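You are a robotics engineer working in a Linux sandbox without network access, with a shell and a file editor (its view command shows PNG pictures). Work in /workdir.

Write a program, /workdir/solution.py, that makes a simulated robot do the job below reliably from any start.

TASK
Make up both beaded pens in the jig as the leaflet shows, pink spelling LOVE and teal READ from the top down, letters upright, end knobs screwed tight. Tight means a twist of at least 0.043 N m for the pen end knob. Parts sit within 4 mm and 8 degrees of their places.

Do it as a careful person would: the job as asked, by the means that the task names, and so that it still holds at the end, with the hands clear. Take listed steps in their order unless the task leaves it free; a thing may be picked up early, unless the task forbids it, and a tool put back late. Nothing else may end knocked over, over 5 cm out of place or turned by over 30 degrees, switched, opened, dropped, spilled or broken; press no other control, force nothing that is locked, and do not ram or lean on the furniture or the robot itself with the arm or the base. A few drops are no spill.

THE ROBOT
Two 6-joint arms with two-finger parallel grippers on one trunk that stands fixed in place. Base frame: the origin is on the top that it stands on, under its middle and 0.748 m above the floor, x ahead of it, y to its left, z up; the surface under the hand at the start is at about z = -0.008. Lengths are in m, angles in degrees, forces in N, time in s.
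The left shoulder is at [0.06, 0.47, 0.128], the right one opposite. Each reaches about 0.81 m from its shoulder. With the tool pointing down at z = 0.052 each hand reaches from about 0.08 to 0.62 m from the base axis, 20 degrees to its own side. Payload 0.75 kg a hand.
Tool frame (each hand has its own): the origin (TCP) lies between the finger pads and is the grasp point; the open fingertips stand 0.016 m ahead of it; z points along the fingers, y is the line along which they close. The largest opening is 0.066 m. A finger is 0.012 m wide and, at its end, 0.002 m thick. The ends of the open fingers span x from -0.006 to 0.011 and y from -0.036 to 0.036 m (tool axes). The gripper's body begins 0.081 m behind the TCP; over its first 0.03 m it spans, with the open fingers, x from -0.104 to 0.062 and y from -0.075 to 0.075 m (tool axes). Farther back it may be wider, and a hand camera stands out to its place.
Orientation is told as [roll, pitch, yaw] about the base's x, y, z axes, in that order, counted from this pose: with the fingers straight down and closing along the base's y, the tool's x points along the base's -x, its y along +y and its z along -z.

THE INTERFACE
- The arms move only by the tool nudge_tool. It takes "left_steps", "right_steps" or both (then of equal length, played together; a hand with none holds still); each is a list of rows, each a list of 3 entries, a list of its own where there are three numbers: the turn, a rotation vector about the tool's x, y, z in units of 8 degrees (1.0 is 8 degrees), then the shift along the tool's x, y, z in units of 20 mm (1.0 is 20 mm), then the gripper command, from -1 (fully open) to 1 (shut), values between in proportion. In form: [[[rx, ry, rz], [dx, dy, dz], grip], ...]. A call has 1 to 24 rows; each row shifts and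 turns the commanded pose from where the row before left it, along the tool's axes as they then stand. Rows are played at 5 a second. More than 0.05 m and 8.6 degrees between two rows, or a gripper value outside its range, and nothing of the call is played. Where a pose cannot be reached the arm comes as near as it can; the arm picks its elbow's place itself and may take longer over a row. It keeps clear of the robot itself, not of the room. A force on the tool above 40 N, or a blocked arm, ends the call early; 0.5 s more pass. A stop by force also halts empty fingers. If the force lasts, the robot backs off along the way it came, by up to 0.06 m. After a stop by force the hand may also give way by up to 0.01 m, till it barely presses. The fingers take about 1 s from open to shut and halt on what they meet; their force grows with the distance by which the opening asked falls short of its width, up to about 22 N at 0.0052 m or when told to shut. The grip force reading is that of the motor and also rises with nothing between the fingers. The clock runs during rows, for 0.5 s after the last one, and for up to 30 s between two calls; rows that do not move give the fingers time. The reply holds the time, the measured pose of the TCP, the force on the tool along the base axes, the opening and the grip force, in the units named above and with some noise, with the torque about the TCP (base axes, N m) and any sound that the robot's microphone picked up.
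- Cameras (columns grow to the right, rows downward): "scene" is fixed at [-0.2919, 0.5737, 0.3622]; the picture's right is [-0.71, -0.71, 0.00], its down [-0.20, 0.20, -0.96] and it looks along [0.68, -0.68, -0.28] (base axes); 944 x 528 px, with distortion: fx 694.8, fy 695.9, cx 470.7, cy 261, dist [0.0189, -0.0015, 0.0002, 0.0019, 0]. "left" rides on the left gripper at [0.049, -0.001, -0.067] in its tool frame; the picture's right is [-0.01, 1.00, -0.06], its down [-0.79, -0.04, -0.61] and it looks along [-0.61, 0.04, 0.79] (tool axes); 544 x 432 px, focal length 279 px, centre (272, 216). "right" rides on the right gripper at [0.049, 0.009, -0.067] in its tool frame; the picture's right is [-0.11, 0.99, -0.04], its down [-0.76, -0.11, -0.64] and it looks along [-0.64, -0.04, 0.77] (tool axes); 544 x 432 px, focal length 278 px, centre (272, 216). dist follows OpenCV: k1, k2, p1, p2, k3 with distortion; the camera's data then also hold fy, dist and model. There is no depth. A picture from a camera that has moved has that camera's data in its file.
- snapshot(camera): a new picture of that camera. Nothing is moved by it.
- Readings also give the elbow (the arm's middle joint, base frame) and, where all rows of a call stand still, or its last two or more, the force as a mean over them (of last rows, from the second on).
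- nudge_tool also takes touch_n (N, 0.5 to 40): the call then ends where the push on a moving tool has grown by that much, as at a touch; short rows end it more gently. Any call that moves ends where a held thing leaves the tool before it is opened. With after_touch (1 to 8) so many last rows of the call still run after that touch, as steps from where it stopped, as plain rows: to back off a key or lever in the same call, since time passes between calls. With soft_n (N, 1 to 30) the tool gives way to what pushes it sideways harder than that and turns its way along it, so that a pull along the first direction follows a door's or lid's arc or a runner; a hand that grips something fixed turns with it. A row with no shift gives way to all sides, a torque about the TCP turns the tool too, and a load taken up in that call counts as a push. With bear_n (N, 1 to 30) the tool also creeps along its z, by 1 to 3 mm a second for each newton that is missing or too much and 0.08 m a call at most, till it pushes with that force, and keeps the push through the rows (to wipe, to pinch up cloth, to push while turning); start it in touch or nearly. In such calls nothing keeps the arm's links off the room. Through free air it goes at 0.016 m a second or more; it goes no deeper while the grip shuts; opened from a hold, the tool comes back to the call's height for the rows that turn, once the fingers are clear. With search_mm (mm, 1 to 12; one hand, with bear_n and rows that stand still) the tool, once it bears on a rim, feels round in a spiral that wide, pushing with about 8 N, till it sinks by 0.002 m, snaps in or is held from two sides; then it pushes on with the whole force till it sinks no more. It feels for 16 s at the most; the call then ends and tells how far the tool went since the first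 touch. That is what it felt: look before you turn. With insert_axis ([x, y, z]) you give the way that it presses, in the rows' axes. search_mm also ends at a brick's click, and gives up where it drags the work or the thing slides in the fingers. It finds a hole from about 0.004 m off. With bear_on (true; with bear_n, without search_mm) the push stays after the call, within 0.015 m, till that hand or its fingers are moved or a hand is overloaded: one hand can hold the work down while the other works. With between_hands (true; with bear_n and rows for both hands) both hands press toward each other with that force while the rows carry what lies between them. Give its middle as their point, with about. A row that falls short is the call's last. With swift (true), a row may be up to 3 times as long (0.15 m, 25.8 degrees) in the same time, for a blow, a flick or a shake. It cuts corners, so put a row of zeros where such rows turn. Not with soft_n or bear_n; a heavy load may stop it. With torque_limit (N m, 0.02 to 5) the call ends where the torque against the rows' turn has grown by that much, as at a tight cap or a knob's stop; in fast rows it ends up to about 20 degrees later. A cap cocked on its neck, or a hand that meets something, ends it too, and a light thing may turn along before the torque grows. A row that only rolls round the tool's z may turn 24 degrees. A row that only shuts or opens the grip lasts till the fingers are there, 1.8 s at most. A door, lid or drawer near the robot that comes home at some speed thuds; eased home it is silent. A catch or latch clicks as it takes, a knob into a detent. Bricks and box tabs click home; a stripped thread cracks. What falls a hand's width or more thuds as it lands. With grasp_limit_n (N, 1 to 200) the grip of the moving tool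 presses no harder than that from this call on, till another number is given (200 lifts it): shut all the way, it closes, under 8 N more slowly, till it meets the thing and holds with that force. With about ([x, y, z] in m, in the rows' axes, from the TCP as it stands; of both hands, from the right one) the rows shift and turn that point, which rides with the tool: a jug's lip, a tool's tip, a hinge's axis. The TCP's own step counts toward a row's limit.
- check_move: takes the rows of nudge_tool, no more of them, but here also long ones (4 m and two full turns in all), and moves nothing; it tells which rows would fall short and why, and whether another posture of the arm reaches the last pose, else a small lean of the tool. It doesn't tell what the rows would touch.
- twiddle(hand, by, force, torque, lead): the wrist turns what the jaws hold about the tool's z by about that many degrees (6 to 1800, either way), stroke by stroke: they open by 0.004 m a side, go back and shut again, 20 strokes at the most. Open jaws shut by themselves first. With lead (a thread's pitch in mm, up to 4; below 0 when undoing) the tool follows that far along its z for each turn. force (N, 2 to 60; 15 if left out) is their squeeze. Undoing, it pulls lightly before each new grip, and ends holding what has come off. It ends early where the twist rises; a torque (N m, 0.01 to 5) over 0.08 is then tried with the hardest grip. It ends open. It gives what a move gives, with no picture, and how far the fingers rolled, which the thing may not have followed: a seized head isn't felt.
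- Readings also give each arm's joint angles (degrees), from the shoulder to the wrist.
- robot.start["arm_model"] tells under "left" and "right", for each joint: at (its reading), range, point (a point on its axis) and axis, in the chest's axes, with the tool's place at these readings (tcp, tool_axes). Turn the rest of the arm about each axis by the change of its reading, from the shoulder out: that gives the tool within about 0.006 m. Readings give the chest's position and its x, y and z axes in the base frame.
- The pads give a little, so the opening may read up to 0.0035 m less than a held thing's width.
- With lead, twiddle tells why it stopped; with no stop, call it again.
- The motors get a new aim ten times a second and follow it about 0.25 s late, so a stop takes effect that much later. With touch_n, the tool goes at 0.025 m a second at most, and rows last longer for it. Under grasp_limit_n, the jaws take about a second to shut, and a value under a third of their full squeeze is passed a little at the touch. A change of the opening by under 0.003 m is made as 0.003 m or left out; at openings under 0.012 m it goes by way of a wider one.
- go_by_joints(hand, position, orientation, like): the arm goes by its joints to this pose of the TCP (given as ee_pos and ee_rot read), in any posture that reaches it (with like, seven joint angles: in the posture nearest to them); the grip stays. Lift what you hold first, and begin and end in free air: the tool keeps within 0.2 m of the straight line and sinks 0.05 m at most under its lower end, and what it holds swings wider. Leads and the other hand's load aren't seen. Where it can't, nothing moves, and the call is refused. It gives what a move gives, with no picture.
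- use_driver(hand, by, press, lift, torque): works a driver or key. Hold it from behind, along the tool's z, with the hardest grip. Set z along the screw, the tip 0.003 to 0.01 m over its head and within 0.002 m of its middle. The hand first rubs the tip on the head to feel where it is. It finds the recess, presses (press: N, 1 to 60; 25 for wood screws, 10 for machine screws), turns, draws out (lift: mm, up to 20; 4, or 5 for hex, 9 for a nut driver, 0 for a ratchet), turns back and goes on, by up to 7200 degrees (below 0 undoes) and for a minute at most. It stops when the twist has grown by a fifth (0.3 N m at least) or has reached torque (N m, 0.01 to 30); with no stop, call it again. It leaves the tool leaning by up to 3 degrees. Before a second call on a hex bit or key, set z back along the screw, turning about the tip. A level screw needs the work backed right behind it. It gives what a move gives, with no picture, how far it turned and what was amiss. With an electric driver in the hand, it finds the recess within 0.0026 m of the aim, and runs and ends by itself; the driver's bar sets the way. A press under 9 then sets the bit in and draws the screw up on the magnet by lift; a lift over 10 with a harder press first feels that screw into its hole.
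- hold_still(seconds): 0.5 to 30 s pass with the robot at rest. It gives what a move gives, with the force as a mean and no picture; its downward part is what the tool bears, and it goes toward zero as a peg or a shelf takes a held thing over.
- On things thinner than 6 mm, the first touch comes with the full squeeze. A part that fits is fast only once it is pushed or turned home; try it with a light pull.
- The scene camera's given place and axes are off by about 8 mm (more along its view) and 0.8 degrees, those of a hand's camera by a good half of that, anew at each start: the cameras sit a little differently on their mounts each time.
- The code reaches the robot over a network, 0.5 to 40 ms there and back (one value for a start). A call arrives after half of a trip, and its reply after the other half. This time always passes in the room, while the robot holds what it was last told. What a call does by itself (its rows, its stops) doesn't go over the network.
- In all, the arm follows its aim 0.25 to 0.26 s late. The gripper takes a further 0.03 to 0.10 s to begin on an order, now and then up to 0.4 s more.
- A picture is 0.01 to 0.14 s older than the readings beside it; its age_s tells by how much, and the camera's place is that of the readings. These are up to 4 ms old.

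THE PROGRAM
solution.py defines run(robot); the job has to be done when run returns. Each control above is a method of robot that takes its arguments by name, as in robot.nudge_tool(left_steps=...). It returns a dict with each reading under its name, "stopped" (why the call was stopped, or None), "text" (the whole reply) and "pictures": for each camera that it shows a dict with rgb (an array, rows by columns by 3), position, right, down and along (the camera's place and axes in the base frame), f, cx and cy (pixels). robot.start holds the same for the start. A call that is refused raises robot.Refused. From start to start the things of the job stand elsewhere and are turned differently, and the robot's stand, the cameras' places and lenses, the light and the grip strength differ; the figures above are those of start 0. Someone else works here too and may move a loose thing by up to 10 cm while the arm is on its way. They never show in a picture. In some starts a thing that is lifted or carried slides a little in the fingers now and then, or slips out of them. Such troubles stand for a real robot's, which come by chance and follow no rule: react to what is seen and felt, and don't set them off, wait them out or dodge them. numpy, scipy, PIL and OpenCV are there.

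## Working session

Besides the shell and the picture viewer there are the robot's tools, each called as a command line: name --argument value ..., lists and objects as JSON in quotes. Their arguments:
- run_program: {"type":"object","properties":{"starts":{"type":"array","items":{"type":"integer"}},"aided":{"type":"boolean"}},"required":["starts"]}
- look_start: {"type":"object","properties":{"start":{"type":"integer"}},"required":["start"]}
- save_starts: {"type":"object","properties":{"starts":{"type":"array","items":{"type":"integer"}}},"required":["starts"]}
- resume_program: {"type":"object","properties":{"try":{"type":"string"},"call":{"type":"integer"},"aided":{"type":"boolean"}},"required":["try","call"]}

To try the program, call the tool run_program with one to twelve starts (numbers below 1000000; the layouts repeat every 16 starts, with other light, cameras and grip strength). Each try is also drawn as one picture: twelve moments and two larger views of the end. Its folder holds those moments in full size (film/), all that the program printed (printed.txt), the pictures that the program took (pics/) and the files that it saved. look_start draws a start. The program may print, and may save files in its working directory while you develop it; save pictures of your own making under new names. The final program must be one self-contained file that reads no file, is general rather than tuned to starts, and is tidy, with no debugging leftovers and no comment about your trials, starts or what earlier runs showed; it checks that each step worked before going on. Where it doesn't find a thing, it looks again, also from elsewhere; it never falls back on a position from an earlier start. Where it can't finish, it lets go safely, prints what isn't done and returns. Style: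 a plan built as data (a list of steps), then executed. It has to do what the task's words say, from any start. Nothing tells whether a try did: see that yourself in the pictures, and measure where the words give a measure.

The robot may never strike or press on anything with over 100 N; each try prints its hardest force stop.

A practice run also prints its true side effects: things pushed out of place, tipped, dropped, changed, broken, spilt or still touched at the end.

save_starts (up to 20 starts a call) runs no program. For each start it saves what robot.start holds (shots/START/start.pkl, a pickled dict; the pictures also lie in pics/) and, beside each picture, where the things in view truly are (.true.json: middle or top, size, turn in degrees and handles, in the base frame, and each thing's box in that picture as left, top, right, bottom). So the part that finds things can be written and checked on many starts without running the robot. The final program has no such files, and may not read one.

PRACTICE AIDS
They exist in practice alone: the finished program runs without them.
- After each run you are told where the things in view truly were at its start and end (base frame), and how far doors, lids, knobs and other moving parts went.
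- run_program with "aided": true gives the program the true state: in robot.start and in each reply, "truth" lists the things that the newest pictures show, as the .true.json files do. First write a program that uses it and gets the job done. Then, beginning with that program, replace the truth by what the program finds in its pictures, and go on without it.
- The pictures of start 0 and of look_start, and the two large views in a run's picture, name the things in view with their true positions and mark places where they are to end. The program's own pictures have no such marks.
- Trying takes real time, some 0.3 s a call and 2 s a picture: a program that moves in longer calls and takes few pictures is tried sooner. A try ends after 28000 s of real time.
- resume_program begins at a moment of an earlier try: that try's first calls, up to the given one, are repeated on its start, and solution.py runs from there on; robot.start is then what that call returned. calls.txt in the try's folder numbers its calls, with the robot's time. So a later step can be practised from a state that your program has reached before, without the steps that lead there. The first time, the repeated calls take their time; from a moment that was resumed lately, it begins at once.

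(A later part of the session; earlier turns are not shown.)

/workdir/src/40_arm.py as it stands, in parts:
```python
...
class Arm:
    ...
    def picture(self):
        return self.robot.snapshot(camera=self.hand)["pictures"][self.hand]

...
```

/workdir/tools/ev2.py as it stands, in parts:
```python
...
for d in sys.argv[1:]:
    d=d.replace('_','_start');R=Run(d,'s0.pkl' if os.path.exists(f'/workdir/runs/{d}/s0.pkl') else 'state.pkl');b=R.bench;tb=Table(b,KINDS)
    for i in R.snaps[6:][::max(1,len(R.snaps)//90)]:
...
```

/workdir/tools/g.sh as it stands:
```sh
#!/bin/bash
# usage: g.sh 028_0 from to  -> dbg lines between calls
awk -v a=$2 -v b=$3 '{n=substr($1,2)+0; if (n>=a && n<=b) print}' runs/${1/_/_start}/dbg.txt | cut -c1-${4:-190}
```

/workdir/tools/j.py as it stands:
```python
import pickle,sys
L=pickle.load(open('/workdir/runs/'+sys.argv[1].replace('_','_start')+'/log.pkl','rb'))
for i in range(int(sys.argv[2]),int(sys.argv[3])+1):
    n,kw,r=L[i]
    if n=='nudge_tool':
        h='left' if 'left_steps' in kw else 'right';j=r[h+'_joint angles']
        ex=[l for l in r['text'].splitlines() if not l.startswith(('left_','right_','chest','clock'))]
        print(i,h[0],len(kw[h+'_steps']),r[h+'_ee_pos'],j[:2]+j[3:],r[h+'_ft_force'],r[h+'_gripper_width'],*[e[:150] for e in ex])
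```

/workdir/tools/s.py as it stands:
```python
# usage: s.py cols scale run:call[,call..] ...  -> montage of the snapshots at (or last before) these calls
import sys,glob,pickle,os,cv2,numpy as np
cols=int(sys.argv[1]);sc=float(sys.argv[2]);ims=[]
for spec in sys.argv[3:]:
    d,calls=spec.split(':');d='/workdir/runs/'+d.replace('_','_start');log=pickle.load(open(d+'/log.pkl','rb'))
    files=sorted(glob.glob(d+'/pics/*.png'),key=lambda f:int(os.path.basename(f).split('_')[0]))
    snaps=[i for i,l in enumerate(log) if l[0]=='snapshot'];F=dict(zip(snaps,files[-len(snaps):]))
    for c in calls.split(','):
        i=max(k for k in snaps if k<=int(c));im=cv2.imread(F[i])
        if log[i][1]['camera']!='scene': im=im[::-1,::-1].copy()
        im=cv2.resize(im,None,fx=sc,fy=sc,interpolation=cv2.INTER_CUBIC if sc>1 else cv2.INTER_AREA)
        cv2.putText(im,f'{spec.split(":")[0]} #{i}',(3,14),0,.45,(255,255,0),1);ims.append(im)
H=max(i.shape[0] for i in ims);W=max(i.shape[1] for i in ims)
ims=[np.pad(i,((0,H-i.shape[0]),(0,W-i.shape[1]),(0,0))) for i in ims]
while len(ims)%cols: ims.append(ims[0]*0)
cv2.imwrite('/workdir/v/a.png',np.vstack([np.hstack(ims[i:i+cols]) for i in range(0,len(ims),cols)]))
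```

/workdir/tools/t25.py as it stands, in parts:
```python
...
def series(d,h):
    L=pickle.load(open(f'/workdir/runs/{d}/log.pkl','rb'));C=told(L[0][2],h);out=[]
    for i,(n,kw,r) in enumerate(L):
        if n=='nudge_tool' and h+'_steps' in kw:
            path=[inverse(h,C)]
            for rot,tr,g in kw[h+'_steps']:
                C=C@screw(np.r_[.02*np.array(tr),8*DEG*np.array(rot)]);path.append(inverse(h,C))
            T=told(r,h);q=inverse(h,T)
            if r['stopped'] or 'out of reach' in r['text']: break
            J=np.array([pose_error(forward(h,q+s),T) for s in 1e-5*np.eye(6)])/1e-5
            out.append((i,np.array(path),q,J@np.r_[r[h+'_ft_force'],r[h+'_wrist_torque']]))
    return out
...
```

run_program --starts '[0,3,4,5,7,8,11,14]' --aided true

```text
start 0: the program ran to its end; ended at 638 s after 396 calls; force stops 0; side effects: none; picture: runs/030_start0/film.png
truly, at the start (base frame, m): pink pen barrel middle [0.219, 0.216, 0.009], turned 60.0 degrees; white letter bead middle [0.416, -0.089, -0.001], turned 51.0 degrees; purple letter bead middle [0.395, 0.001, -0.001], turned -97.0 degrees; orange letter bead middle [0.423, -0.21, -0.001], turned -150.0 degrees; red letter bead middle [0.253, 0.038, -0.001], turned 59.0 degrees; teal pen barrel middle [0.264, 0.192, 0.009], turned 60.0 degrees; green letter bead middle [0.319, -0.296, -0.001], turned -31.0 degrees; yellow letter bead middle [0.438, -0.115, -0.001], turned -24.0 degrees; white letter bead middle [0.353, -0.2, -0.001], turned 82.0 degrees; blue letter bead middle [0.264, -0.013, -0.001], turned 2.0 degrees; pen end knob middle [0.407, 0.035, 0.0], turned -68.0 degrees; pen end knob middle [0.398, 0.183, 0.0], turned -37.0 degrees; pen rest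 middle [0.251, 0.221, -0.001], turned -119.0 degrees; leaflet middle [0.589, 0.005, 0.122], turned -93.0 degrees; flower type block middle [0.286, 0.389, 0.003], turned -103.0 degrees; letter b type block middle [0.359, 0.414, 0.004], turned -97.0 degrees
truly, at the end (base frame, m): pink pen barrel middle [0.35, 0.001, 0.08], turned -89.0 degrees; white letter bead middle [0.416, -0.089, -0.001], turned 51.0 degrees; purple letter bead middle [0.395, 0.001, -0.001], turned -97.0 degrees; orange letter bead middle [0.423, -0.21, -0.001], turned -150.0 degrees; red letter bead middle [0.253, 0.038, -0.001], turned 59.0 degrees; teal pen barrel middle [0.352, -0.082, 0.08], turned -29.0 degrees; green letter bead middle [0.352, -0.082, 0.097], turned 91.0 degrees; yellow letter bead middle [0.199, -0.001, -0.001], turned -59.0 degrees; white letter bead middle [0.349, 0.001, 0.097], turned 91.0 degrees; blue letter bead middle [0.264, -0.013, -0.001], turned 2.0 degrees; pen end knob middle [0.407, 0.035, 0.0], turned -68.0 degrees; pen end knob middle [0.398, 0.183, 0.0], turned -37.0 degrees; letter s type block middle [0.281, 0.471, 0.004], turned -63.0 degrees; letter b type block middle [0.359, 0.414, 0.004], turned -97.0 degrees; letter e type block middle [0.401, 0.488, 0.003], turned -63.0 degrees; pen rest middle [0.251, 0.221, -0.001], turned -119.0 degrees
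free the purple V bead (pink pen): the purple V bead is no longer where it was
thread the purple V bead (pink pen): no hand gets at the purple V bead the right way
thread the purple V bead (pink pen): no hand gets at the purple V bead the right way
thread the purple V bead (pink pen): no hand gets at the purple V bead the right way
thread the purple V bead (pink pen): no hand gets at the purple V bead the right way
thread the purple V bead (pink pen): no hand gets at the purple V bead the right way
thread the purple V bead (pink pen): no hand gets at the purple V bead the right way
Giving up: could not thread the purple V bead (pink pen).
Not done: thread the purple V bead (pink pen)
Not done: thread the yellow A bead (teal pen)
Not done: thread the orange O bead (pink pen)
Not done: thread the white E bead (teal pen)
Not done: thread the red L bead (pink pen)
Not done: thread the blue R bead (teal pen)
Not done: start the gold knob (pink pen)
Not done: tighten the gold knob (pink pen)
Not done: start the gold knob (teal pen)
Not done: tighten the gold knob (teal pen)

start 3: the program ran to its end; ended at 1849 s after 1202 calls; force stops 0; side effects: none; picture: runs/030_start3/film.png
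truly, at the start (base frame, m): pink pen barrel middle [0.251, 0.244, 0.012], turned 82.0 degrees; white letter bead middle [0.322, -0.133, 0.001], turned -158.0 degrees; purple letter bead middle [0.361, 0.133, 0.001], turned -132.0 degrees; orange letter bead middle [0.422, -0.179, 0.001], turned 169.0 degrees; red letter bead middle [0.446, -0.059, 0.001], turned 126.0 degrees; teal pen barrel middle [0.296, 0.222, 0.012], turned 67.0 degrees; green letter bead middle [0.37, -0.159, 0.001], turned 126.0 degrees; yellow letter bead middle [0.522, -0.216, 0.001], turned 26.0 degrees; white letter bead middle [0.4, -0.079, 0.001], turned 18.0 degrees; blue letter bead middle [0.305, 0.123, 0.001], turned -104.0 degrees; pen end knob middle [0.407, 0.107, 0.002], turned -91.0 degrees; pen end knob middle [0.068, 0.193, 0.002], turned -32.0 degrees; pen rest middle [0.284, 0.253, 0.001], turned -110.0 degrees; leaflet middle [0.594, 0.099, 0.126], turned -84.0 degrees; flower type block middle [0.256, 0.438, 0.005], turned -100.0 degrees; letter b type block middle [0.312, 0.47, 0.005], turned -101.0 degrees
truly, at the end (base frame, m): white letter bead middle [0.33, -0.237, 0.001], turned 4.0 degrees; pen end knob middle [0.407, 0.107, 0.002], turned -91.0 degrees; pen end knob middle [0.068, 0.193, 0.002], turned -32.0 degrees; letter s type block middle [0.245, 0.52, 0.006], turned -41.0 degrees; letter l type block middle [0.177, 0.511, 0.006], turned -95.0 degrees; letter i type block middle [0.224, 0.576, 0.006], turned -37.0 degrees; letter i type block middle [0.187, 0.446, 0.006], turned -94.0 degrees; flower type block middle [0.256, 0.438, 0.005], turned -100.0 degrees; letter x type block middle [0.166, 0.568, 0.005], turned -59.0 degrees; letter b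 type block middle [0.312, 0.47, 0.005], turned -101.0 degrees; heart type block middle [0.305, 0.571, 0.005], turned -51.0 degrees; letter r type block middle [0.363, 0.614, 0.005], turned -73.0 degrees; type chase middle [0.279, 0.753, 0.002], turned -85.0 degrees; pen rest middle [0.282, 0.258, 0.001], turned -109.0 degrees; leaflet middle [0.531, 0.761, 0.126], turned -84.0 degrees
thread the white E bead (teal pen): stopped in row 4 (right hand): the held thing left the tool; the commanded pose is now the measured one
thread the blue R bead (teal pen): it is not seen in its place
thread the blue R bead (teal pen): the blue R bead was not found
thread the blue R bead (teal pen): the blue R bead was not found
thread the blue R bead (teal pen): the blue R bead was not found
thread the blue R bead (teal pen): the blue R bead was not found
thread the blue R bead (teal pen): the blue R bead was not found
Giving up: could not thread the blue R bead (teal pen).
Not done: thread the blue R bead (teal pen)
Not done: start the gold knob (pink pen)
Not done: tighten the gold knob (pink pen)
Not done: start the gold knob (teal pen)
Not done: tighten the gold knob (teal pen)

start 4: the program ran to its end; ended at 1785 s after 1322 calls; force stops 0; side effects: none; picture: runs/030_start4/film.png
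truly, at the start (base frame, m): pink pen barrel middle [0.281, 0.126, 0.01], turned 83.0 degrees; white letter bead middle [0.433, -0.151, 0.001], turned -36.0 degrees; purple letter bead middle [0.462, -0.226, 0.001], turned -148.0 degrees; orange letter bead middle [0.424, -0.198, 0.001], turned -47.0 degrees; red letter bead middle [0.457, -0.09, 0.001], turned -52.0 degrees; teal pen barrel middle [0.325, 0.117, 0.011], turned -98.0 degrees; green letter bead middle [0.408, -0.288, 0.001], turned 65.0 degrees; yellow letter bead middle [0.278, -0.012, 0.001], turned 68.0 degrees; white letter bead middle [0.471, -0.128, 0.001], turned -130.0 degrees; blue letter bead middle [0.302, -0.092, 0.001], turned -114.0 degrees; pen end knob middle [0.42, -0.116, 0.002], turned -136.0 degrees; pen end knob middle [0.527, 0.114, 0.002], turned 34.0 degrees; pen rest middle [0.305, 0.126, 0.001], turned -97.0 degrees; leaflet middle [0.61, -0.166, 0.121], turned -97.0 degrees; flower type block middle [0.362, 0.283, 0.005], turned -48.0 degrees; letter b type block middle [0.428, 0.325, 0.005], turned -50.0 degrees
truly, at the end (base frame, m): pink pen barrel middle [0.36, -0.09, 0.081], turned -97.0 degrees; white letter bead middle [0.36, -0.09, 0.098], turned 177.0 degrees; purple letter bead middle [0.36, -0.09, 0.113], turned 173.0 degrees; orange letter bead middle [0.36, -0.09, 0.127], turned -1.0 degrees; red letter bead middle [0.36, -0.091, 0.142], turned 3.0 degrees; teal pen barrel middle [0.351, -0.169, 0.081], turned -42.0 degrees; green letter bead middle [0.352, -0.169, 0.098], turned 75.0 degrees; yellow letter bead middle [0.352, -0.169, 0.113], turned 90.0 degrees; white letter bead middle [0.352, -0.169, 0.127], turned -100.0 degrees; blue letter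 bead middle [0.352, -0.169, 0.142], turned -22.0 degrees; pen end knob middle [0.36, -0.09, 0.157], turned -82.0 degrees; pen end knob middle [0.351, -0.169, 0.157], turned -9.0 degrees; flower type block middle [0.362, 0.283, 0.005], turned -48.0 degrees

start 5: the program ran to its end; ended at 1832 s after 1233 calls; force stops 0; side effects: none; picture: runs/030_start5/film.png
truly, at the start (base frame, m): pink pen barrel middle [0.361, 0.118, 0.017], turned 86.0 degrees; white letter bead middle [0.113, -0.248, 0.005], turned -61.0 degrees; purple letter bead middle [0.367, -0.246, 0.005], turned 57.0 degrees; orange letter bead middle [0.423, -0.177, 0.005], turned 6.0 degrees; red letter bead middle [0.345, -0.346, 0.005], turned -6.0 degrees; teal pen barrel middle [0.412, 0.119, 0.017], turned 86.0 degrees; green letter bead middle [0.172, -0.158, 0.005], turned 35.0 degrees; yellow letter bead middle [0.276, -0.418, 0.005], turned -106.0 degrees; white letter bead middle [0.291, -0.11, 0.005], turned 36.0 degrees; blue letter bead middle [0.219, -0.025, 0.005], turned 100.0 degrees; pen end knob middle [0.258, -0.166, 0.006], turned -108.0 degrees; pen end knob middle [0.213, 0.088, 0.006], turned -140.0 degrees; pen rest middle [0.388, 0.143, 0.006], turned -89.0 degrees; leaflet middle [0.581, -0.235, 0.137], turned -100.0 degrees; flower type block middle [0.306, 0.327, 0.009], turned -53.0 degrees; letter b type block middle [0.373, 0.334, 0.009], turned -68.0 degrees
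truly, at the end (base frame, m): pink pen barrel middle [0.359, -0.074, 0.091], turned -29.0 degrees; white letter bead middle [0.359, -0.073, 0.109], turned 91.0 degrees; purple letter bead middle [0.359, -0.074, 0.124], turned -89.0 degrees; orange letter bead middle [0.358, -0.074, 0.139], turned -90.0 degrees; red letter bead middle [0.358, -0.074, 0.154], turned -1.0 degrees; teal pen barrel middle [0.359, -0.159, 0.091], turned -29.0 degrees; green letter bead middle [0.359, -0.159, 0.109], turned 0.0 degrees; yellow letter bead middle [0.359, -0.159, 0.124], turned 90.0 degrees; white letter bead middle [0.49, -0.122, 0.005], turned -20.0 degrees; blue letter bead middle [0.36, -0.158, 0.139], turned -179.0 degrees; pen end knob middle [0.258, -0.166, 0.006], turned -108.0 degrees; pen end knob middle [0.213, 0.088, 0.006], turned -140.0 degrees; letter x type block middle [0.238, 0.484, 0.009], turned -26.0 degrees; letter i type block middle [0.29, 0.461, 0.009], turned -40.0 degrees; letter l type block middle [0.227, 0.403, 0.01], turned -74.0 degrees; letter s type block middle [0.305, 0.4, 0.01], turned -107.0 degrees
thread the orange O bead (pink pen): stopped in row 7 (right hand): the held thing left the tool; the commanded pose is now the measured one
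thread the white E bead (teal pen): stopped in row 11 (right hand): the held thing left the tool; the commanded pose is now the measured one
thread the blue R bead (teal pen): it is not seen in its place
thread the blue R bead (teal pen): the blue R bead was not found
thread the blue R bead (teal pen): the blue R bead was not found
thread the blue R bead (teal pen): the blue R bead was not found
thread the blue R bead (teal pen): the blue R bead was not found
thread the blue R bead (teal pen): the blue R bead was not found
Giving up: could not thread the blue R bead (teal pen).
Not done: thread the blue R bead (teal pen)
Not done: start the gold knob (pink pen)
Not done: tighten the gold knob (pink pen)
Not done: start the gold knob (teal pen)
Not done: tighten the gold knob (teal pen)

start 7: the program ran to its end; ended at 2053 s after 1476 calls; force stops 0; side effects: none; picture: runs/030_start7/film.png
truly, at the start (base frame, m): pink pen barrel middle [0.326, 0.183, 0.01], turned 46.0 degrees; white letter bead middle [0.26, 0.07, -0.001], turned 19.0 degrees; purple letter bead middle [0.288, -0.309, -0.001], turned -47.0 degrees; orange letter bead middle [0.251, -0.066, -0.001], turned -14.0 degrees; red letter bead middle [0.356, -0.125, -0.001], turned -40.0 degrees; teal pen barrel middle [0.373, 0.197, 0.01], turned 10.0 degrees; green letter bead middle [0.473, 0.044, -0.001], turned 36.0 degrees; yellow letter bead middle [0.268, -0.176, -0.001], turned -89.0 degrees; white letter bead middle [0.45, -0.133, -0.001], turned -21.0 degrees; blue letter bead middle [0.445, -0.198, -0.001], turned -77.0 degrees; pen end knob middle [0.21, -0.037, 0.0], turned -137.0 degrees; pen end knob middle [0.208, 0.286, 0.0], turned -37.0 degrees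; pen rest middle [0.344, 0.205, -0.001], turned -76.0 degrees; leaflet middle [0.612, 0.088, 0.132], turned -82.0 degrees; flower type block middle [0.245, 0.415, 0.003], turned -77.0 degrees
truly, at the end (base frame, m): pink pen barrel middle [0.346, 0.061, 0.081], turned -91.0 degrees; white letter bead middle [0.353, -0.02, 0.128], turned 85.0 degrees; purple letter bead middle [0.346, 0.061, 0.113], turned 155.0 degrees; orange letter bead middle [0.346, 0.061, 0.128], turned -9.0 degrees; red letter bead middle [0.346, 0.061, 0.142], turned -107.0 degrees; teal pen barrel middle [0.353, -0.02, 0.081], turned -30.0 degrees; green letter bead middle [0.353, -0.02, 0.098], turned 86.0 degrees; yellow letter bead middle [0.353, -0.02, 0.113], turned -5.0 degrees; white letter bead middle [0.346, 0.061, 0.098], turned -14.0 degrees; blue letter bead middle [0.353, -0.02, 0.142], turned -5.0 degrees; pen end knob middle [0.346, 0.061, 0.158], turned -175.0 degrees; pen end knob middle [0.353, -0.02, 0.158], turned -14.0 degrees; letter s type block middle [0.254, 0.541, 0.003], turned -127.0 degrees; letter l type block middle [0.188, 0.542, 0.003], turned -103.0 degrees; letter i type block middle [0.184, 0.46, 0.002], turned -41.0 degrees; flower type block middle [0.245, 0.415, 0.003], turned -77.0 degrees

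start 8: the program ran to its end; ended at 2323 s after 1713 calls; force stops 0; side effects: none; picture: runs/030_start8/film.png
truly, at the start (base frame, m): pink pen barrel middle [0.167, 0.235, 0.01], turned 87.0 degrees; white letter bead middle [0.243, -0.017, 0.0], turned 114.0 degrees; purple letter bead middle [0.335, -0.242, 0.0], turned -143.0 degrees; orange letter bead middle [0.351, -0.329, 0.0], turned 90.0 degrees; red letter bead middle [0.53, -0.158, 0.0], turned 93.0 degrees; teal pen barrel middle [0.214, 0.246, 0.01], turned 84.0 degrees; green letter bead middle [0.204, 0.035, 0.0], turned -140.0 degrees; yellow letter bead middle [0.449, 0.096, 0.0], turned 48.0 degrees; white letter bead middle [0.434, -0.064, 0.0], turned 167.0 degrees; blue letter bead middle [0.454, -0.169, 0.0], turned -165.0 degrees; pen end knob middle [0.447, 0.032, 0.001], turned -163.0 degrees; pen end knob middle [0.386, 0.326, 0.001], turned -83.0 degrees; leaflet middle [0.584, 0.175, 0.115], turned -84.0 degrees; pen rest middle [0.187, 0.262, 0.0], turned -77.0 degrees
truly, at the end (base frame, m): pink pen barrel middle [0.345, 0.09, 0.089], turned 37.0 degrees; white letter bead middle [0.345, 0.091, 0.107], turned 94.0 degrees; purple letter bead middle [0.345, 0.091, 0.123], turned 5.0 degrees; orange letter bead middle [0.345, 0.091, 0.139], turned -89.0 degrees; red letter bead middle [0.345, 0.091, 0.155], turned -180.0 degrees; teal pen barrel middle [0.354, 0.002, 0.089], turned -90.0 degrees; green letter bead middle [0.355, 0.002, 0.107], turned 174.0 degrees; yellow letter bead middle [0.355, 0.002, 0.123], turned -7.0 degrees; white letter bead middle [0.355, 0.001, 0.139], turned -96.0 degrees; blue letter bead middle [0.355, 0.001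, 0.155], turned 174.0 degrees; pen end knob middle [0.354, 0.002, 0.172], turned 129.0 degrees; pen end knob middle [0.345, 0.091, 0.172], turned 5.0 degrees; flower type block middle [0.268, 0.457, 0.004], turned -135.0 degrees; letter b type block middle [0.314, 0.5, 0.004], turned -67.0 degrees; heart type block middle [0.291, 0.599, 0.004], turned -30.0 degrees; letter e type block middle [0.378, 0.573, 0.004], turned -65.0 degrees
seat the teal barrel (teal pen): it does not go into its socket

start 11: the program ran to its end; ended at 2271 s after 1677 calls; force stops 0; side effects: none; picture: runs/030_start11/film.png
truly, at the start (base frame, m): pink pen barrel middle [0.357, 0.234, 0.011], turned -168.0 degrees; white letter bead middle [0.413, 0.028, 0.0], turned -67.0 degrees; purple letter bead middle [0.399, -0.075, 0.0], turned 27.0 degrees; orange letter bead middle [0.386, -0.004, 0.0], turned -20.0 degrees; red letter bead middle [0.337, -0.252, 0.0], turned 61.0 degrees; teal pen barrel middle [0.406, 0.251, 0.011], turned 152.0 degrees; green letter bead middle [0.25, 0.084, 0.0], turned -129.0 degrees; yellow letter bead middle [0.394, 0.099, 0.0], turned 117.0 degrees; white letter bead middle [0.311, 0.098, 0.0], turned 59.0 degrees; blue letter bead middle [0.351, -0.319, 0.0], turned 56.0 degrees; pen end knob middle [0.442, 0.01, 0.001], turned -62.0 degrees; pen end knob middle [0.088, 0.174, 0.001], turned 137.0 degrees; pen rest middle [0.379, 0.258, 0.001], turned -69.0 degrees; leaflet middle [0.59, 0.016, 0.128], turned -90.0 degrees; flower type block middle [0.278, 0.433, 0.005], turned -119.0 degrees; letter b type block middle [0.34, 0.477, 0.006], turned -76.0 degrees
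truly, at the end (base frame, m): pink pen barrel middle [0.343, 0.05, 0.078], turned -94.0 degrees; white letter bead middle [0.346, -0.028, 0.122], turned -6.0 degrees; purple letter bead middle [0.342, 0.051, 0.108], turned 85.0 degrees; orange letter bead middle [0.342, 0.05, 0.122], turned -86.0 degrees; red letter bead middle [0.342, 0.05, 0.136], turned -177.0 degrees; teal pen barrel middle [0.346, -0.027, 0.078], turned -34.0 degrees; green letter bead middle [0.346, -0.028, 0.095], turned -84.0 degrees; yellow letter bead middle [0.346, -0.028, 0.108], turned 84.0 degrees; white letter bead middle [0.343, 0.05, 0.095], turned 80.0 degrees; blue letter bead middle [0.346, -0.028, 0.136], turned -152.0 degrees; pen end knob middle [0.346, -0.027, 0.152], turned 160.0 degrees; pen end knob middle [0.343, 0.05, 0.152], turned 150.0 degrees; letter i type block middle [0.203, 0.475, 0.006], turned -132.0 degrees; letter l type block middle [0.193, 0.54, 0.004], turned -134.0 degrees; letter s type block middle [0.273, 0.527, 0.004], turned -116.0 degrees; flower type block middle [0.278, 0.433, 0.005], turned -119.0 degrees

start 14: the program ran to its end; ended at 2191 s after 1482 calls; force stops 0; side effects: none; picture: runs/030_start14/film.png
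truly, at the start (base frame, m): pink pen barrel middle [0.297, 0.114, 0.01], turned -89.0 degrees; white letter bead middle [0.406, 0.003, -0.001], turned -30.0 degrees; purple letter bead middle [0.444, -0.337, -0.001], turned -44.0 degrees; orange letter bead middle [0.356, -0.014, -0.001], turned 26.0 degrees; red letter bead middle [0.333, -0.443, -0.001], turned -135.0 degrees; teal pen barrel middle [0.34, 0.101, 0.01], turned -87.0 degrees; green letter bead middle [0.213, -0.025, -0.001], turned 38.0 degrees; yellow letter bead middle [0.33, -0.331, -0.001], turned 127.0 degrees; white letter bead middle [0.306, -0.166, -0.001], turned 88.0 degrees; blue letter bead middle [0.411, -0.044, -0.001], turned -74.0 degrees; pen end knob middle [0.45, -0.037, -0.001], turned 44.0 degrees; pen end knob middle [0.422, 0.252, -0.001], turned 148.0 degrees; pen rest middle [0.323, 0.119, 0.0], turned -105.0 degrees; leaflet middle [0.608, -0.122, 0.134], turned -84.0 degrees; flower type block middle [0.254, 0.305, 0.003], turned -60.0 degrees; letter b type block middle [0.316, 0.351, 0.003], turned -68.0 degrees
truly, at the end (base frame, m): pink pen barrel middle [0.351, -0.064, 0.076], turned -32.0 degrees; white letter bead middle [0.351, -0.064, 0.093], turned -98.0 degrees; purple letter bead middle [0.352, -0.064, 0.107], turned -8.0 degrees; orange letter bead middle [0.352, -0.064, 0.121], turned -10.0 degrees; red letter bead middle [0.352, -0.064, 0.134], turned -14.0 degrees; teal pen barrel middle [0.358, -0.141, 0.076], turned -32.0 degrees; green letter bead middle [0.357, -0.141, 0.093], turned 84.0 degrees; yellow letter bead middle [0.357, -0.141, 0.107], turned -94.0 degrees; white letter bead middle [0.358, -0.141, 0.121], turned -176.0 degrees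; blue letter bead middle [0.358, -0.141, 0.134], turned -86.0 degrees; pen end knob middle [0.358, -0.141, 0.15], turned -7.0 degrees; pen end knob middle [0.351, -0.064, 0.15], turned -53.0 degrees; letter i type block middle [0.255, 0.483, 0.004], turned -114.0 degrees; letter x type block middle [0.188, 0.486, 0.003], turned -35.0 degrees; letter s type block middle [0.251, 0.411, 0.003], turned -35.0 degrees; letter l type block middle [0.186, 0.408, 0.004], turned -70.0 degrees
thread the red L bead (pink pen): the red L bead is no longer where it was
thread the blue R bead (teal pen): the blue R bead was not found
```

```bash
cd /workdir; cat > tools/tr.py <<'EOF'
# tr.py 030_7 from to name... : truth whenever it changes
import pickle,sys
L=pickle.load(open('/workdir/runs/'+sys.argv[1].replace('_','_start')+'/log.pkl','rb'));last=None
for i in range(int(sys.argv[2]),min(int(sys.argv[3])+1,len(L))):
    n,kw,r=L[i]
    if n!='snapshot': continue
    T=[t for t in r.get('truth',[]) if any(a in t['name'] for a in sys.argv[4:])]
    s=' | '.join(f"{t['name'][:3]} {[round(1000*c,1) for c in t['centre']]} y{t['yaw']:.0f} t{t['tilt']:.0f}" for t in T)
    if s!=last and s: print(i,s)
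    last=s or last
EOF
python - <<'EOF'
import pickle
for d,ymid in (('030_start7',.061),('030_start11',-.027),('030_start4',-.169)):
    L=pickle.load(open(f'/workdir/runs/{d}/log.pkl','rb'));last=None;print(d)
    for i,(n,kw,r) in enumerate(L):
        if n!='snapshot' or i<600: continue
        T=sorted([t for t in r.get('truth',[]) if ('bead' in t['name'] or 'pen ' in t['name']) and abs(t['centre'][1]-ymid)<.005 and abs(t['centre'][0]-.35)<.015 and t['centre'][2]>.05],key=lambda t:t['centre'][2])
        if len(T)==6:
            s=[round(t['yaw']) for t in T]
            if last is None or max(abs(a-b) for a,b in zip(s[:5],last))>1: print(i,s,T[4]['foot_top_z'],T[5]['foot_top_z']);last=s
            e=(i,s,[t['foot_top_z'] for t in T])
    print(e)
print(T or L[-30][2].get('truth',[None])[0])
EOF
grep -h -E "strokes|STEP 2[0-3]" runs/030_start{7,11,4}/dbg.txt
```

```text
030_start7
770 [-85, 3, 172, 6, -85, -101] [0.135, 0.15] [0.175, 0.192]
784 [-85, -6, 163, 0, -100, -102] [0.135, 0.15] [0.154, 0.171]
790 [-86, -8, 162, -2, -101, 147] [0.135, 0.15] [0.154, 0.171]
842 [-89, -10, 159, -5, -104, -174] [0.135, 0.15] [0.153, 0.17]
890 [-86, -8, 161, -2, -102, -138] [0.135, 0.15] [0.153, 0.17]
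963 [-88, -11, 159, -5, -104, -14] [0.135, 0.15] [0.151, 0.168]
1055 [-91, -14, 155, -9, -107, -175] [0.135, 0.15] [0.15, 0.167]
(1357, [-91, -14, 155, -9, -107, -175], [[0.005, 0.157], [0.091, 0.106], [0.106, 0.12], [0.12, 0.135], [0.135, 0.15], [0.15, 0.167]])
030_start11
1284 [-28, -87, 92, 2, -178, -89] [0.129, 0.143] [0.163, 0.179]
1312 [-25, -73, 96, 6, -139, -87] [0.129, 0.143] [0.148, 0.164]
1318 [-30, -77, 92, 2, -144, -149] [0.129, 0.143] [0.148, 0.164]
1367 [-32, -79, 89, -1, -146, 32] [0.129, 0.143] [0.148, 0.164]
1382 [-33, -81, 87, -3, -148, -148] [0.129, 0.143] [0.148, 0.163]
1449 [-31, -80, 89, -1, -146, -145] [0.129, 0.143] [0.147, 0.163]
1464 [-30, -78, 90, 0, -145, 38] [0.129, 0.143] [0.147, 0.162]
1481 [-34, -82, 87, -3, -149, -144] [0.129, 0.143] [0.146, 0.162]
1558 [-31, -80, 88, -2, -147, 35] [0.129, 0.143] [0.145, 0.161]
1588 [-33, -82, 86, -4, -149, 35] [0.129, 0.143] [0.144, 0.16]
1607 [-34, -83, 85, -5, -151, -146] [0.129, 0.143] [0.144, 0.16]
1641 [-36, -86, 83, -7, -153, 158] [0.129, 0.143] [0.144, 0.159]
(1641, [-36, -86, 83, -7, -153, 158], [[0.006, 0.15], [0.088, 0.101], [0.101, 0.115], [0.115, 0.129], [0.129, 0.143], [0.144, 0.159]])
030_start4
1104 [-36, 84, 97, -96, -6, -3] [0.134, 0.149] [0.174, 0.191]
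1133 [-37, 82, 98, -92, -15, -4] [0.134, 0.149] [0.152, 0.169]
1141 [-40, 79, 95, -95, -18, -165] [0.134, 0.149] [0.152, 0.169]
1193 [-41, 78, 93, -96, -19, -126] [0.134, 0.149] [0.152, 0.168]
1218 [-39, 79, 95, -95, -18, -88] [0.134, 0.149] [0.151, 0.168]
1264 [-41, 76, 92, -98, -21, -2] [0.134, 0.149] [0.15, 0.166]
(1287, [-42, 75, 91, -99, -22, 39], [[0.007, 0.156], [0.091, 0.106], [0.106, 0.12], [0.12, 0.134], [0.134, 0.149], [0.149, 0.166]])
[{'name': 'teal pen barrel', 'centre': [0.352, -0.169, 0.081], 'size': [0.011, 0.013, 0.149], 'yaw': -42.0, 'tilt': 0, 'foot_top_z': [0.007, 0.156]}, {'name': 'green letter bead', 'centre': [0.352, -0.169, 0.098], 'size': [0.014, 0.014, 0.014], 'yaw': 75.0, 'tilt': 0, 'foot_top_z': [0.091, 0.106]}, {'name': 'yellow letter bead', 'centre': [0.352, -0.169, 0.113], 'size': [0.014, 0.014, 0.014], 'yaw': 91.0, 'tilt': 0, 'foot_top_z': [0.106, 0.12]}, {'name': 'white letter bead', 'centre': [0.352, -0.169, 0.127], 'size': [0.014, 0.014, 0.014], 'yaw': -99.0, 'tilt': 0, 'foot_top_z': [0.12, 0.134]}, {'name': 'blue letter bead', 'centre': [0.352, -0.169, 0.142], 'size': [0.014, 0.014, 0.014], 'yaw': -22.0, 'tilt': 0, 'foot_top_z': [0.134, 0.149]}, {'name': 'pen end knob', 'centre': [0.352, -0.169, 0.158], 'size': [0.016, 0.016, 0.016], 'yaw': 39.0, 'tilt': 0, 'foot_top_z': [0.149, 0.166]}]
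#739 STEP 20 start the gold knob (pink pen)
#790 STEP 21 tighten the gold knob (pink pen)
#790   strokes left 0 47
#1052 STEP 22 start the gold knob (teal pen)
#1115 STEP 23 tighten the gold knob (teal pen)
#1115   strokes right 15 23
#787 STEP 20 start the gold knob (pink pen)
#837 STEP 21 tighten the gold knob (pink pen)
#837   strokes left 0 46
#1254 STEP 22 start the gold knob (teal pen)
#1318 STEP 23 tighten the gold knob (teal pen)
#1318   strokes right 8 27
#758 STEP 20 start the gold knob (pink pen)
#843 STEP 21 tighten the gold knob (pink pen)
#843   strokes right 0 47
#1033 STEP 22 start the gold knob (teal pen)
#1141 STEP 23 tighten the gold knob (teal pen)
#1141   strokes right 0 47
```

View /workdir/runs/030_start7/film.png

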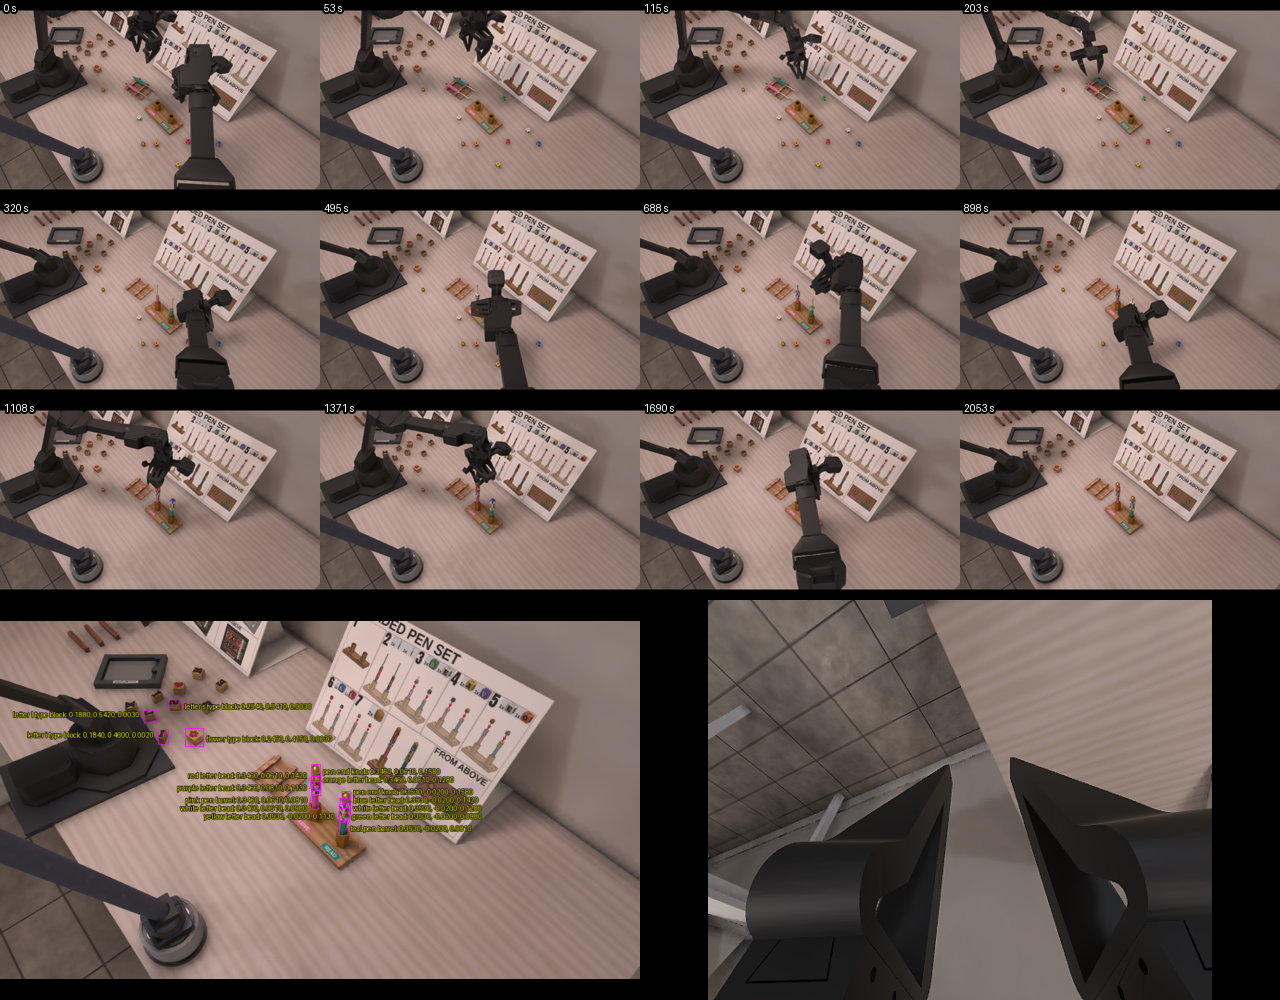

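```bash
cd /workdir && python - <<'EOF'
import pickle,re,glob
for d in ['029_start1']+['030_start%d'%s for s in (4,7,8,11,14)]:
    L=pickle.load(open(f'/workdir/runs/{d}/log.pkl','rb'));st={int(m[2]):int(m[1]) for m in re.finditer(r'#(\d+) STEP (\d+)',open(f'/workdir/runs/{d}/dbg.txt').read())}
    for pen,n in (('pink',21),('teal',23)):
        rows=[]
        for i,(nm,kw,r) in enumerate(L):
            if nm!='snapshot' or i<st[n]: continue
            P=[t for t in r.get('truth',[]) if t['name'].startswith(pen+' pen')]
            if not P: continue
            T=sorted([t for t in r['truth'] if 'bead' in t['name'] and abs(t['centre'][1]-P[0]['centre'][1])<.005 and t['centre'][2]>.05],key=lambda t:t['centre'][2])
            if len(T)==4: rows.append([P[0]['yaw']]+[t['yaw']-P[0]['yaw'] for t in T])
        print(d,pen,[round((b-a+45)%90-45) for a,b in zip(rows[0],rows[-1])])
EOF
for s in 3 5; do echo; grep -E "SLID|TROUBLE|MISS|STEP 1[0-9]" runs/030_start$s/dbg.txt | cut -c1-150; done
```

```text
029_start1 pink [0, 2, 2, 1, 1]
029_start1 teal [5, -1, -1, -1, -1]
030_start4 pink [-1, -2, -1, 0, -1]
030_start4 teal [-2, -2, -2, -2, -2]
030_start7 pink [-5, -1, -2, -2, -1]
030_start7 teal [-3, -3, -3, -4, -3]
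030_start8 pink [6, -3, -2, -3, -3]
030_start8 teal [-2, -4, -4, -5, -5]
030_start11 pink [-4, -6, 0, -1, -2]
030_start11 teal [-6, -3, -3, -3, -3]
030_start14 pink [-4, 0, 0, -1, -1]
030_start14 teal [1, -1, -1, -1, -1]

#114   watch SLID 13.9 0.873 [3.971 0. 16.197] [-0.523 -0.045 0.062] [0.002 1.542 0.007]
#123 STEP 10 seat the pink barrel (pink pen)
#163 STEP 11 seat the teal barrel (teal pen)
#191   watch SLID 12.4 0.761 [6.184 0. 18.048] [2.711 0.305 1.382] [-0.353 4.334 0.533]
#194   watch SLID 12.4 0.713 [8.895 0.305 19.43] [1.345 -0.13 -0.819] [0.003 -1.915 0.067]
#200   watch SLID 12.4 0.757 [10.24 0.175 18.611] [0.411 -0.088 -0.275] [0.046 -1.129 -0.04]
#221 STEP 12 thread the white E bead (pink pen)
#247   watch SLID 13.9 0.73 [2.417 0. 15.473] [0.261 -0.065 -0.044] [-0.011 4.01 -0.008]
#277   MISSED -0.639
#305 STEP 13 thread the green D bead (teal pen)
#330   watch SLID 13.9 0.846 [3.001 0.044 14.324] [0.496 -0.031 0.604] [0.005 -0.03 -0.002]
#372 STEP 14 thread the purple V bead (pink pen)
#427 STEP 15 thread the yellow A bead (teal pen)
#504 STEP 16 thread the orange O bead (pink pen)
#573 STEP 17 thread the white E bead (teal pen)
#593   watch SLID 13.9 0.935 [3.351 0. 15.433] [-0.388 0.079 -0.258] [-0.002 -0.263 -0.001]
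#598 TROUBLE thread the white E bead (teal pen) stopped in row 4 (right hand): the held thing left the tool; the commanded pose is now the measured on
#602 STEP 18 thread the red L bead (pink pen)
#660 STEP 19 thread the blue R bead (teal pen)
#733 TROUBLE thread the blue R bead (teal pen) it is not seen in its place
#825 TROUBLE thread the blue R bead (teal pen) the blue R bead was not found
#919 TROUBLE thread the blue R bead (teal pen) the blue R bead was not found
#1013 TROUBLE thread the blue R bead (teal pen) the blue R bead was not found
#1107 TROUBLE thread the blue R bead (teal pen) the blue R bead was not found
#1201 TROUBLE thread the blue R bead (teal pen) the blue R bead was not found

#133 STEP 10 seat the pink barrel (pink pen)
#165   watch SLID 12.6 0.913 [9.585 0. 16.751] [0.78 -0.056 0.712] [0.005 -1.887 0.02]
#168   watch SLID 12.6 0.807 [10.365 -0.056 17.464] [0.22 -0.043 0.109] [-0.068 -1.721 0.191]
#189 STEP 11 seat the teal barrel (teal pen)
#213   watch SLID 12.6 0.889 [9.476 0. 13.262] [0.256 -0.016 0.763] [0.049 -0.479 -0.256]
#216   watch SLID 12.6 0.85 [9.732 -0.016 14.025] [-0.101 0.039 0.455] [-0.025 -1.022 0.131]
#246 STEP 12 thread the white E bead (pink pen)
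#320 STEP 13 thread the green D bead (teal pen)
#349   watch SLID 14.2 0.794 [2.542 0.096 17.434] [1.17 -0.011 1.243] [0.004 0.488 -0.007]
#384 STEP 14 thread the purple V bead (pink pen)
#447 STEP 15 thread the yellow A bead (teal pen)
#515 STEP 16 thread the orange O bead (pink pen)
#536 TROUBLE thread the orange O bead (pink pen) stopped in row 7 (right hand): the held thing left the tool; the commanded pose is now the measured o
#600 STEP 17 thread the white E bead (teal pen)
#626 TROUBLE thread the white E bead (teal pen) stopped in row 11 (right hand): the held thing left the tool; the commanded pose is now the measured o
#630 STEP 18 thread the red L bead (pink pen)
#688 STEP 19 thread the blue R bead (teal pen)
#762 TROUBLE thread the blue R bead (teal pen) it is not seen in its place
#856 TROUBLE thread the blue R bead (teal pen) the blue R bead was not found
#950 TROUBLE thread the blue R bead (teal pen) the blue R bead was not found
#1044 TROUBLE thread the blue R bead (teal pen) the blue R bead was not found
#1138 TROUBLE thread the blue R bead (teal pen) the blue R bead was not found
#1232 TROUBLE thread the blue R bead (teal pen) the blue R bead was not found
```

```bash
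cd /workdir && python tools/tr.py 030_3 585 660 white; tools/g.sh 030_3 590 602; python tools/j.py 030_3 596 601; echo; python tools/tr.py 030_5 525 560 orange;python tools/j.py 030_5 533 537; tools/g.sh 030_5 536 560 120; python tools/tr.py 030_5 618 700 white;python tools/j.py 030_5 626 627;  tools/g.sh 030_5 626 630 120; python tools/tr.py 030_5 344 352 green; python tools/s.py 3 0.8 030_3:597,602 030_5:630,347,349 030_3:277
```

```text
585 whi [339.0, 49.0, 103.0] y102 t0 | whi [400.0, -79.0, 1.0] y18 t0
593 whi [339.0, 49.0, 103.0] y102 t0 | whi [407.0, -97.0, 53.0] y23 t0
595 whi [339.0, 49.0, 103.0] y102 t0 | whi [381.0, -30.0, 192.0] y6 t0
597 whi [339.0, 49.0, 103.0] y102 t0 | whi [314.0, -36.0, 190.0] y6 t1
602 whi [339.0, 49.0, 103.0] y102 t0 | whi [330.0, -237.0, 1.0] y4 t0
660 whi [339.0, 50.0, 103.0] y102 t0 | whi [330.0, -237.0, 1.0] y4 t0
#593   watch SLID 13.9 0.935 [3.351 0. 15.433] [-0.388 0.079 -0.258] [-0.002 -0.263 -0.001]
#598 STOP nudge_tool stopped in row 4 (right hand): the held thing left the tool; the commanded pose is now the measured one
#598 TROUBLE thread the white E bead (teal pen) stopped in row 4 (right hand): the held thing left the tool; the commanded pose is now the measured one
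#602   check 0.589 [0.407 0.299 1.148]
#602 STEP 18 thread the red L bead (pink pen)
596 r 10 [0.316, -0.0436, 0.2087] [51.4, 15.5, 76.9, 20.4, 71.6, -48.3] [2.8, 3.7, 2.0] 0.0139 right joints allow a turn about the tool's z of: [220.0, -120.0]
598 r 9 [0.3391, -0.0423, 0.2595] [49.1, 19.5, 61.2, 20.4, 83.1, -46.7] [-0.5, 0.2, -0.5] 0.0 right joints allow a turn about the tool's z of: [220.0, -120.0] heard: thud stopped in row 4 (right hand): the held thing left the tool; the commanded pose is now the measured one
599 r 2 [0.3389, -0.0426, 0.2594] [49.1, 19.5, 61.2, 20.4, 83.2, -46.7] [-0.6, -2.7, -0.7] 0.026 right joints allow a turn about the tool's z of: [220.0, -120.0]
600 r 13 [0.3285, -0.0786, 0.1972] [54.4, 1.8, 100.4, 4.0, 43.6, -3.2] [0.3, -0.1, 1.6] 0.026 right joints allow a turn about the tool's z of: [170.0, -170.0]
601 r 2 [0.3283, -0.0781, 0.196] [54.4, 2.0, 100.4, 4.2, 43.6, -3.4] [-0.4, -0.2, 0.5] 0.0499 right joints allow a turn about the tool's z of: [170.0, -170.0]

526 ora [164.0, -42.0, 5.0] y89 t0
535 ora [163.0, -56.0, 59.0] y89 t0
554 ora [185.0, -130.0, 5.0] y-62 t90
533 r 5 [0.1583, -0.0381, 0.033] [75.7, 16.8, 108.4, 5.1, 39.3, -14.8] [0.7, 2.2, -1.8] 0.0142 right joints allow a turn about the tool's z of: [190.0, -160.0]
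534 r 5 [0.159, -0.0519, 0.0753] [75.1, 10.5, 108.3, 4.7, 45.8, -14.4] [-0.3, 0.8, -2.3] 0.0142 right joints allow a turn about the tool's z of: [190.0, -160.0]
536 r 20 [0.228, -0.04, 0.1776] [66.2, 10.4, 87.9, 6.3, 66.8, -21.7] [-0.2, -0.4, -0.6] 0.0 right joints allow a turn about the tool's z of: [190.0, -150.0] heard: thud stopped in row 7 (right hand): the held thing left the tool; the commanded pose is now the measured one
537 r 2 [0.228, -0.0395, 0.1778] [66.2, 10.4, 87.8, 6.3, 66.7, -21.7] [0.5, 1.7, 1.8] 0.0259 right joints allow a turn about the tool's z of: [190.0, -150.0]
#536 STOP nudge_tool stopped in row 7 (right hand): the held thing left the tool; the commanded pose is now the measured
#536 TROUBLE thread the orange O bead (pink pen) stopped in row 7 (right hand): the held thing left the tool; the comman
#540   check 0.236 [-5.222 2.907 -4.073]
#542   check 0.213 [0.274 -4.057 -3.186]
#544   check 0.299 [-6.683 0.873 -1.69]
#547   check 0.219 [-2.424 -4.658 -4.387]
#550   check 0.247 [5.772 1.014 -2.818]
#554   examine orange O bead 0 [0.179 -0.131 0.007] 0.621 0.701
#554   examine orange O bead 90 [0.18 -0.131 0.007] 0.913 0.827
#554   examine orange O bead 180 [0.18 -0.131 0.007] 0.627 0.729
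#554 confirm orange O bead [0.18 -0.131 0.007] 89.993 0.847 ()
#554 take orange O bead right 0.026 [62.495 25.55 99.311 14.597 75.05 -149.43] [76.019 18.971 104.578 -75.025 63.177 -60
#558   close in 0.898 0.816 [0.179 -0.131 0.007]
618 whi [359.0, -74.0, 109.0] y91 t0 | whi [291.0, -110.0, 5.0] y36 t0
624 whi [359.0, -74.0, 109.0] y91 t0 | whi [279.0, -96.0, 56.0] y35 t0
630 whi [359.0, -74.0, 109.0] y91 t0 | whi [490.0, -122.0, 5.0] y-20 t90
688 whi [359.0, -73.0, 109.0] y91 t0 | whi [490.0, -122.0, 5.0] y-20 t90
626 r 14 [0.3866, -0.1678, 0.2329] [32.8, 3.9, 89.1, 24.1, 70.2, -60.0] [-0.6, 1.1, -0.4] 0.0 right joints allow a turn about the tool's z of: [230.0, -110.0] heard: thud stopped in row 11 (right hand): the held thing left the tool; the commanded pose is now the measured one
627 r 2 [0.3866, -0.1678, 0.2329] [32.8, 3.9, 89.1, 24.1, 70.2, -60.0] [0.6, 0.9, 1.1] 0.0259 right joints allow a turn about the tool's z of: [230.0, -110.0]
#626 STOP nudge_tool stopped in row 11 (right hand): the held thing left the tool; the commanded pose is now the measure
#626 TROUBLE thread the white E bead (teal pen) stopped in row 11 (right hand): the held thing left the tool; the comman
#630   check 0.605 [-0.218 0.537 0.616]
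#630 STEP 18 thread the red L bead (pink pen)
347 gre [178.0, -168.0, 61.0] y35 t0
349 gre [396.0, -163.0, 196.0] y0 t1
351 gre [323.0, -157.0, 194.0] y0 t1
```

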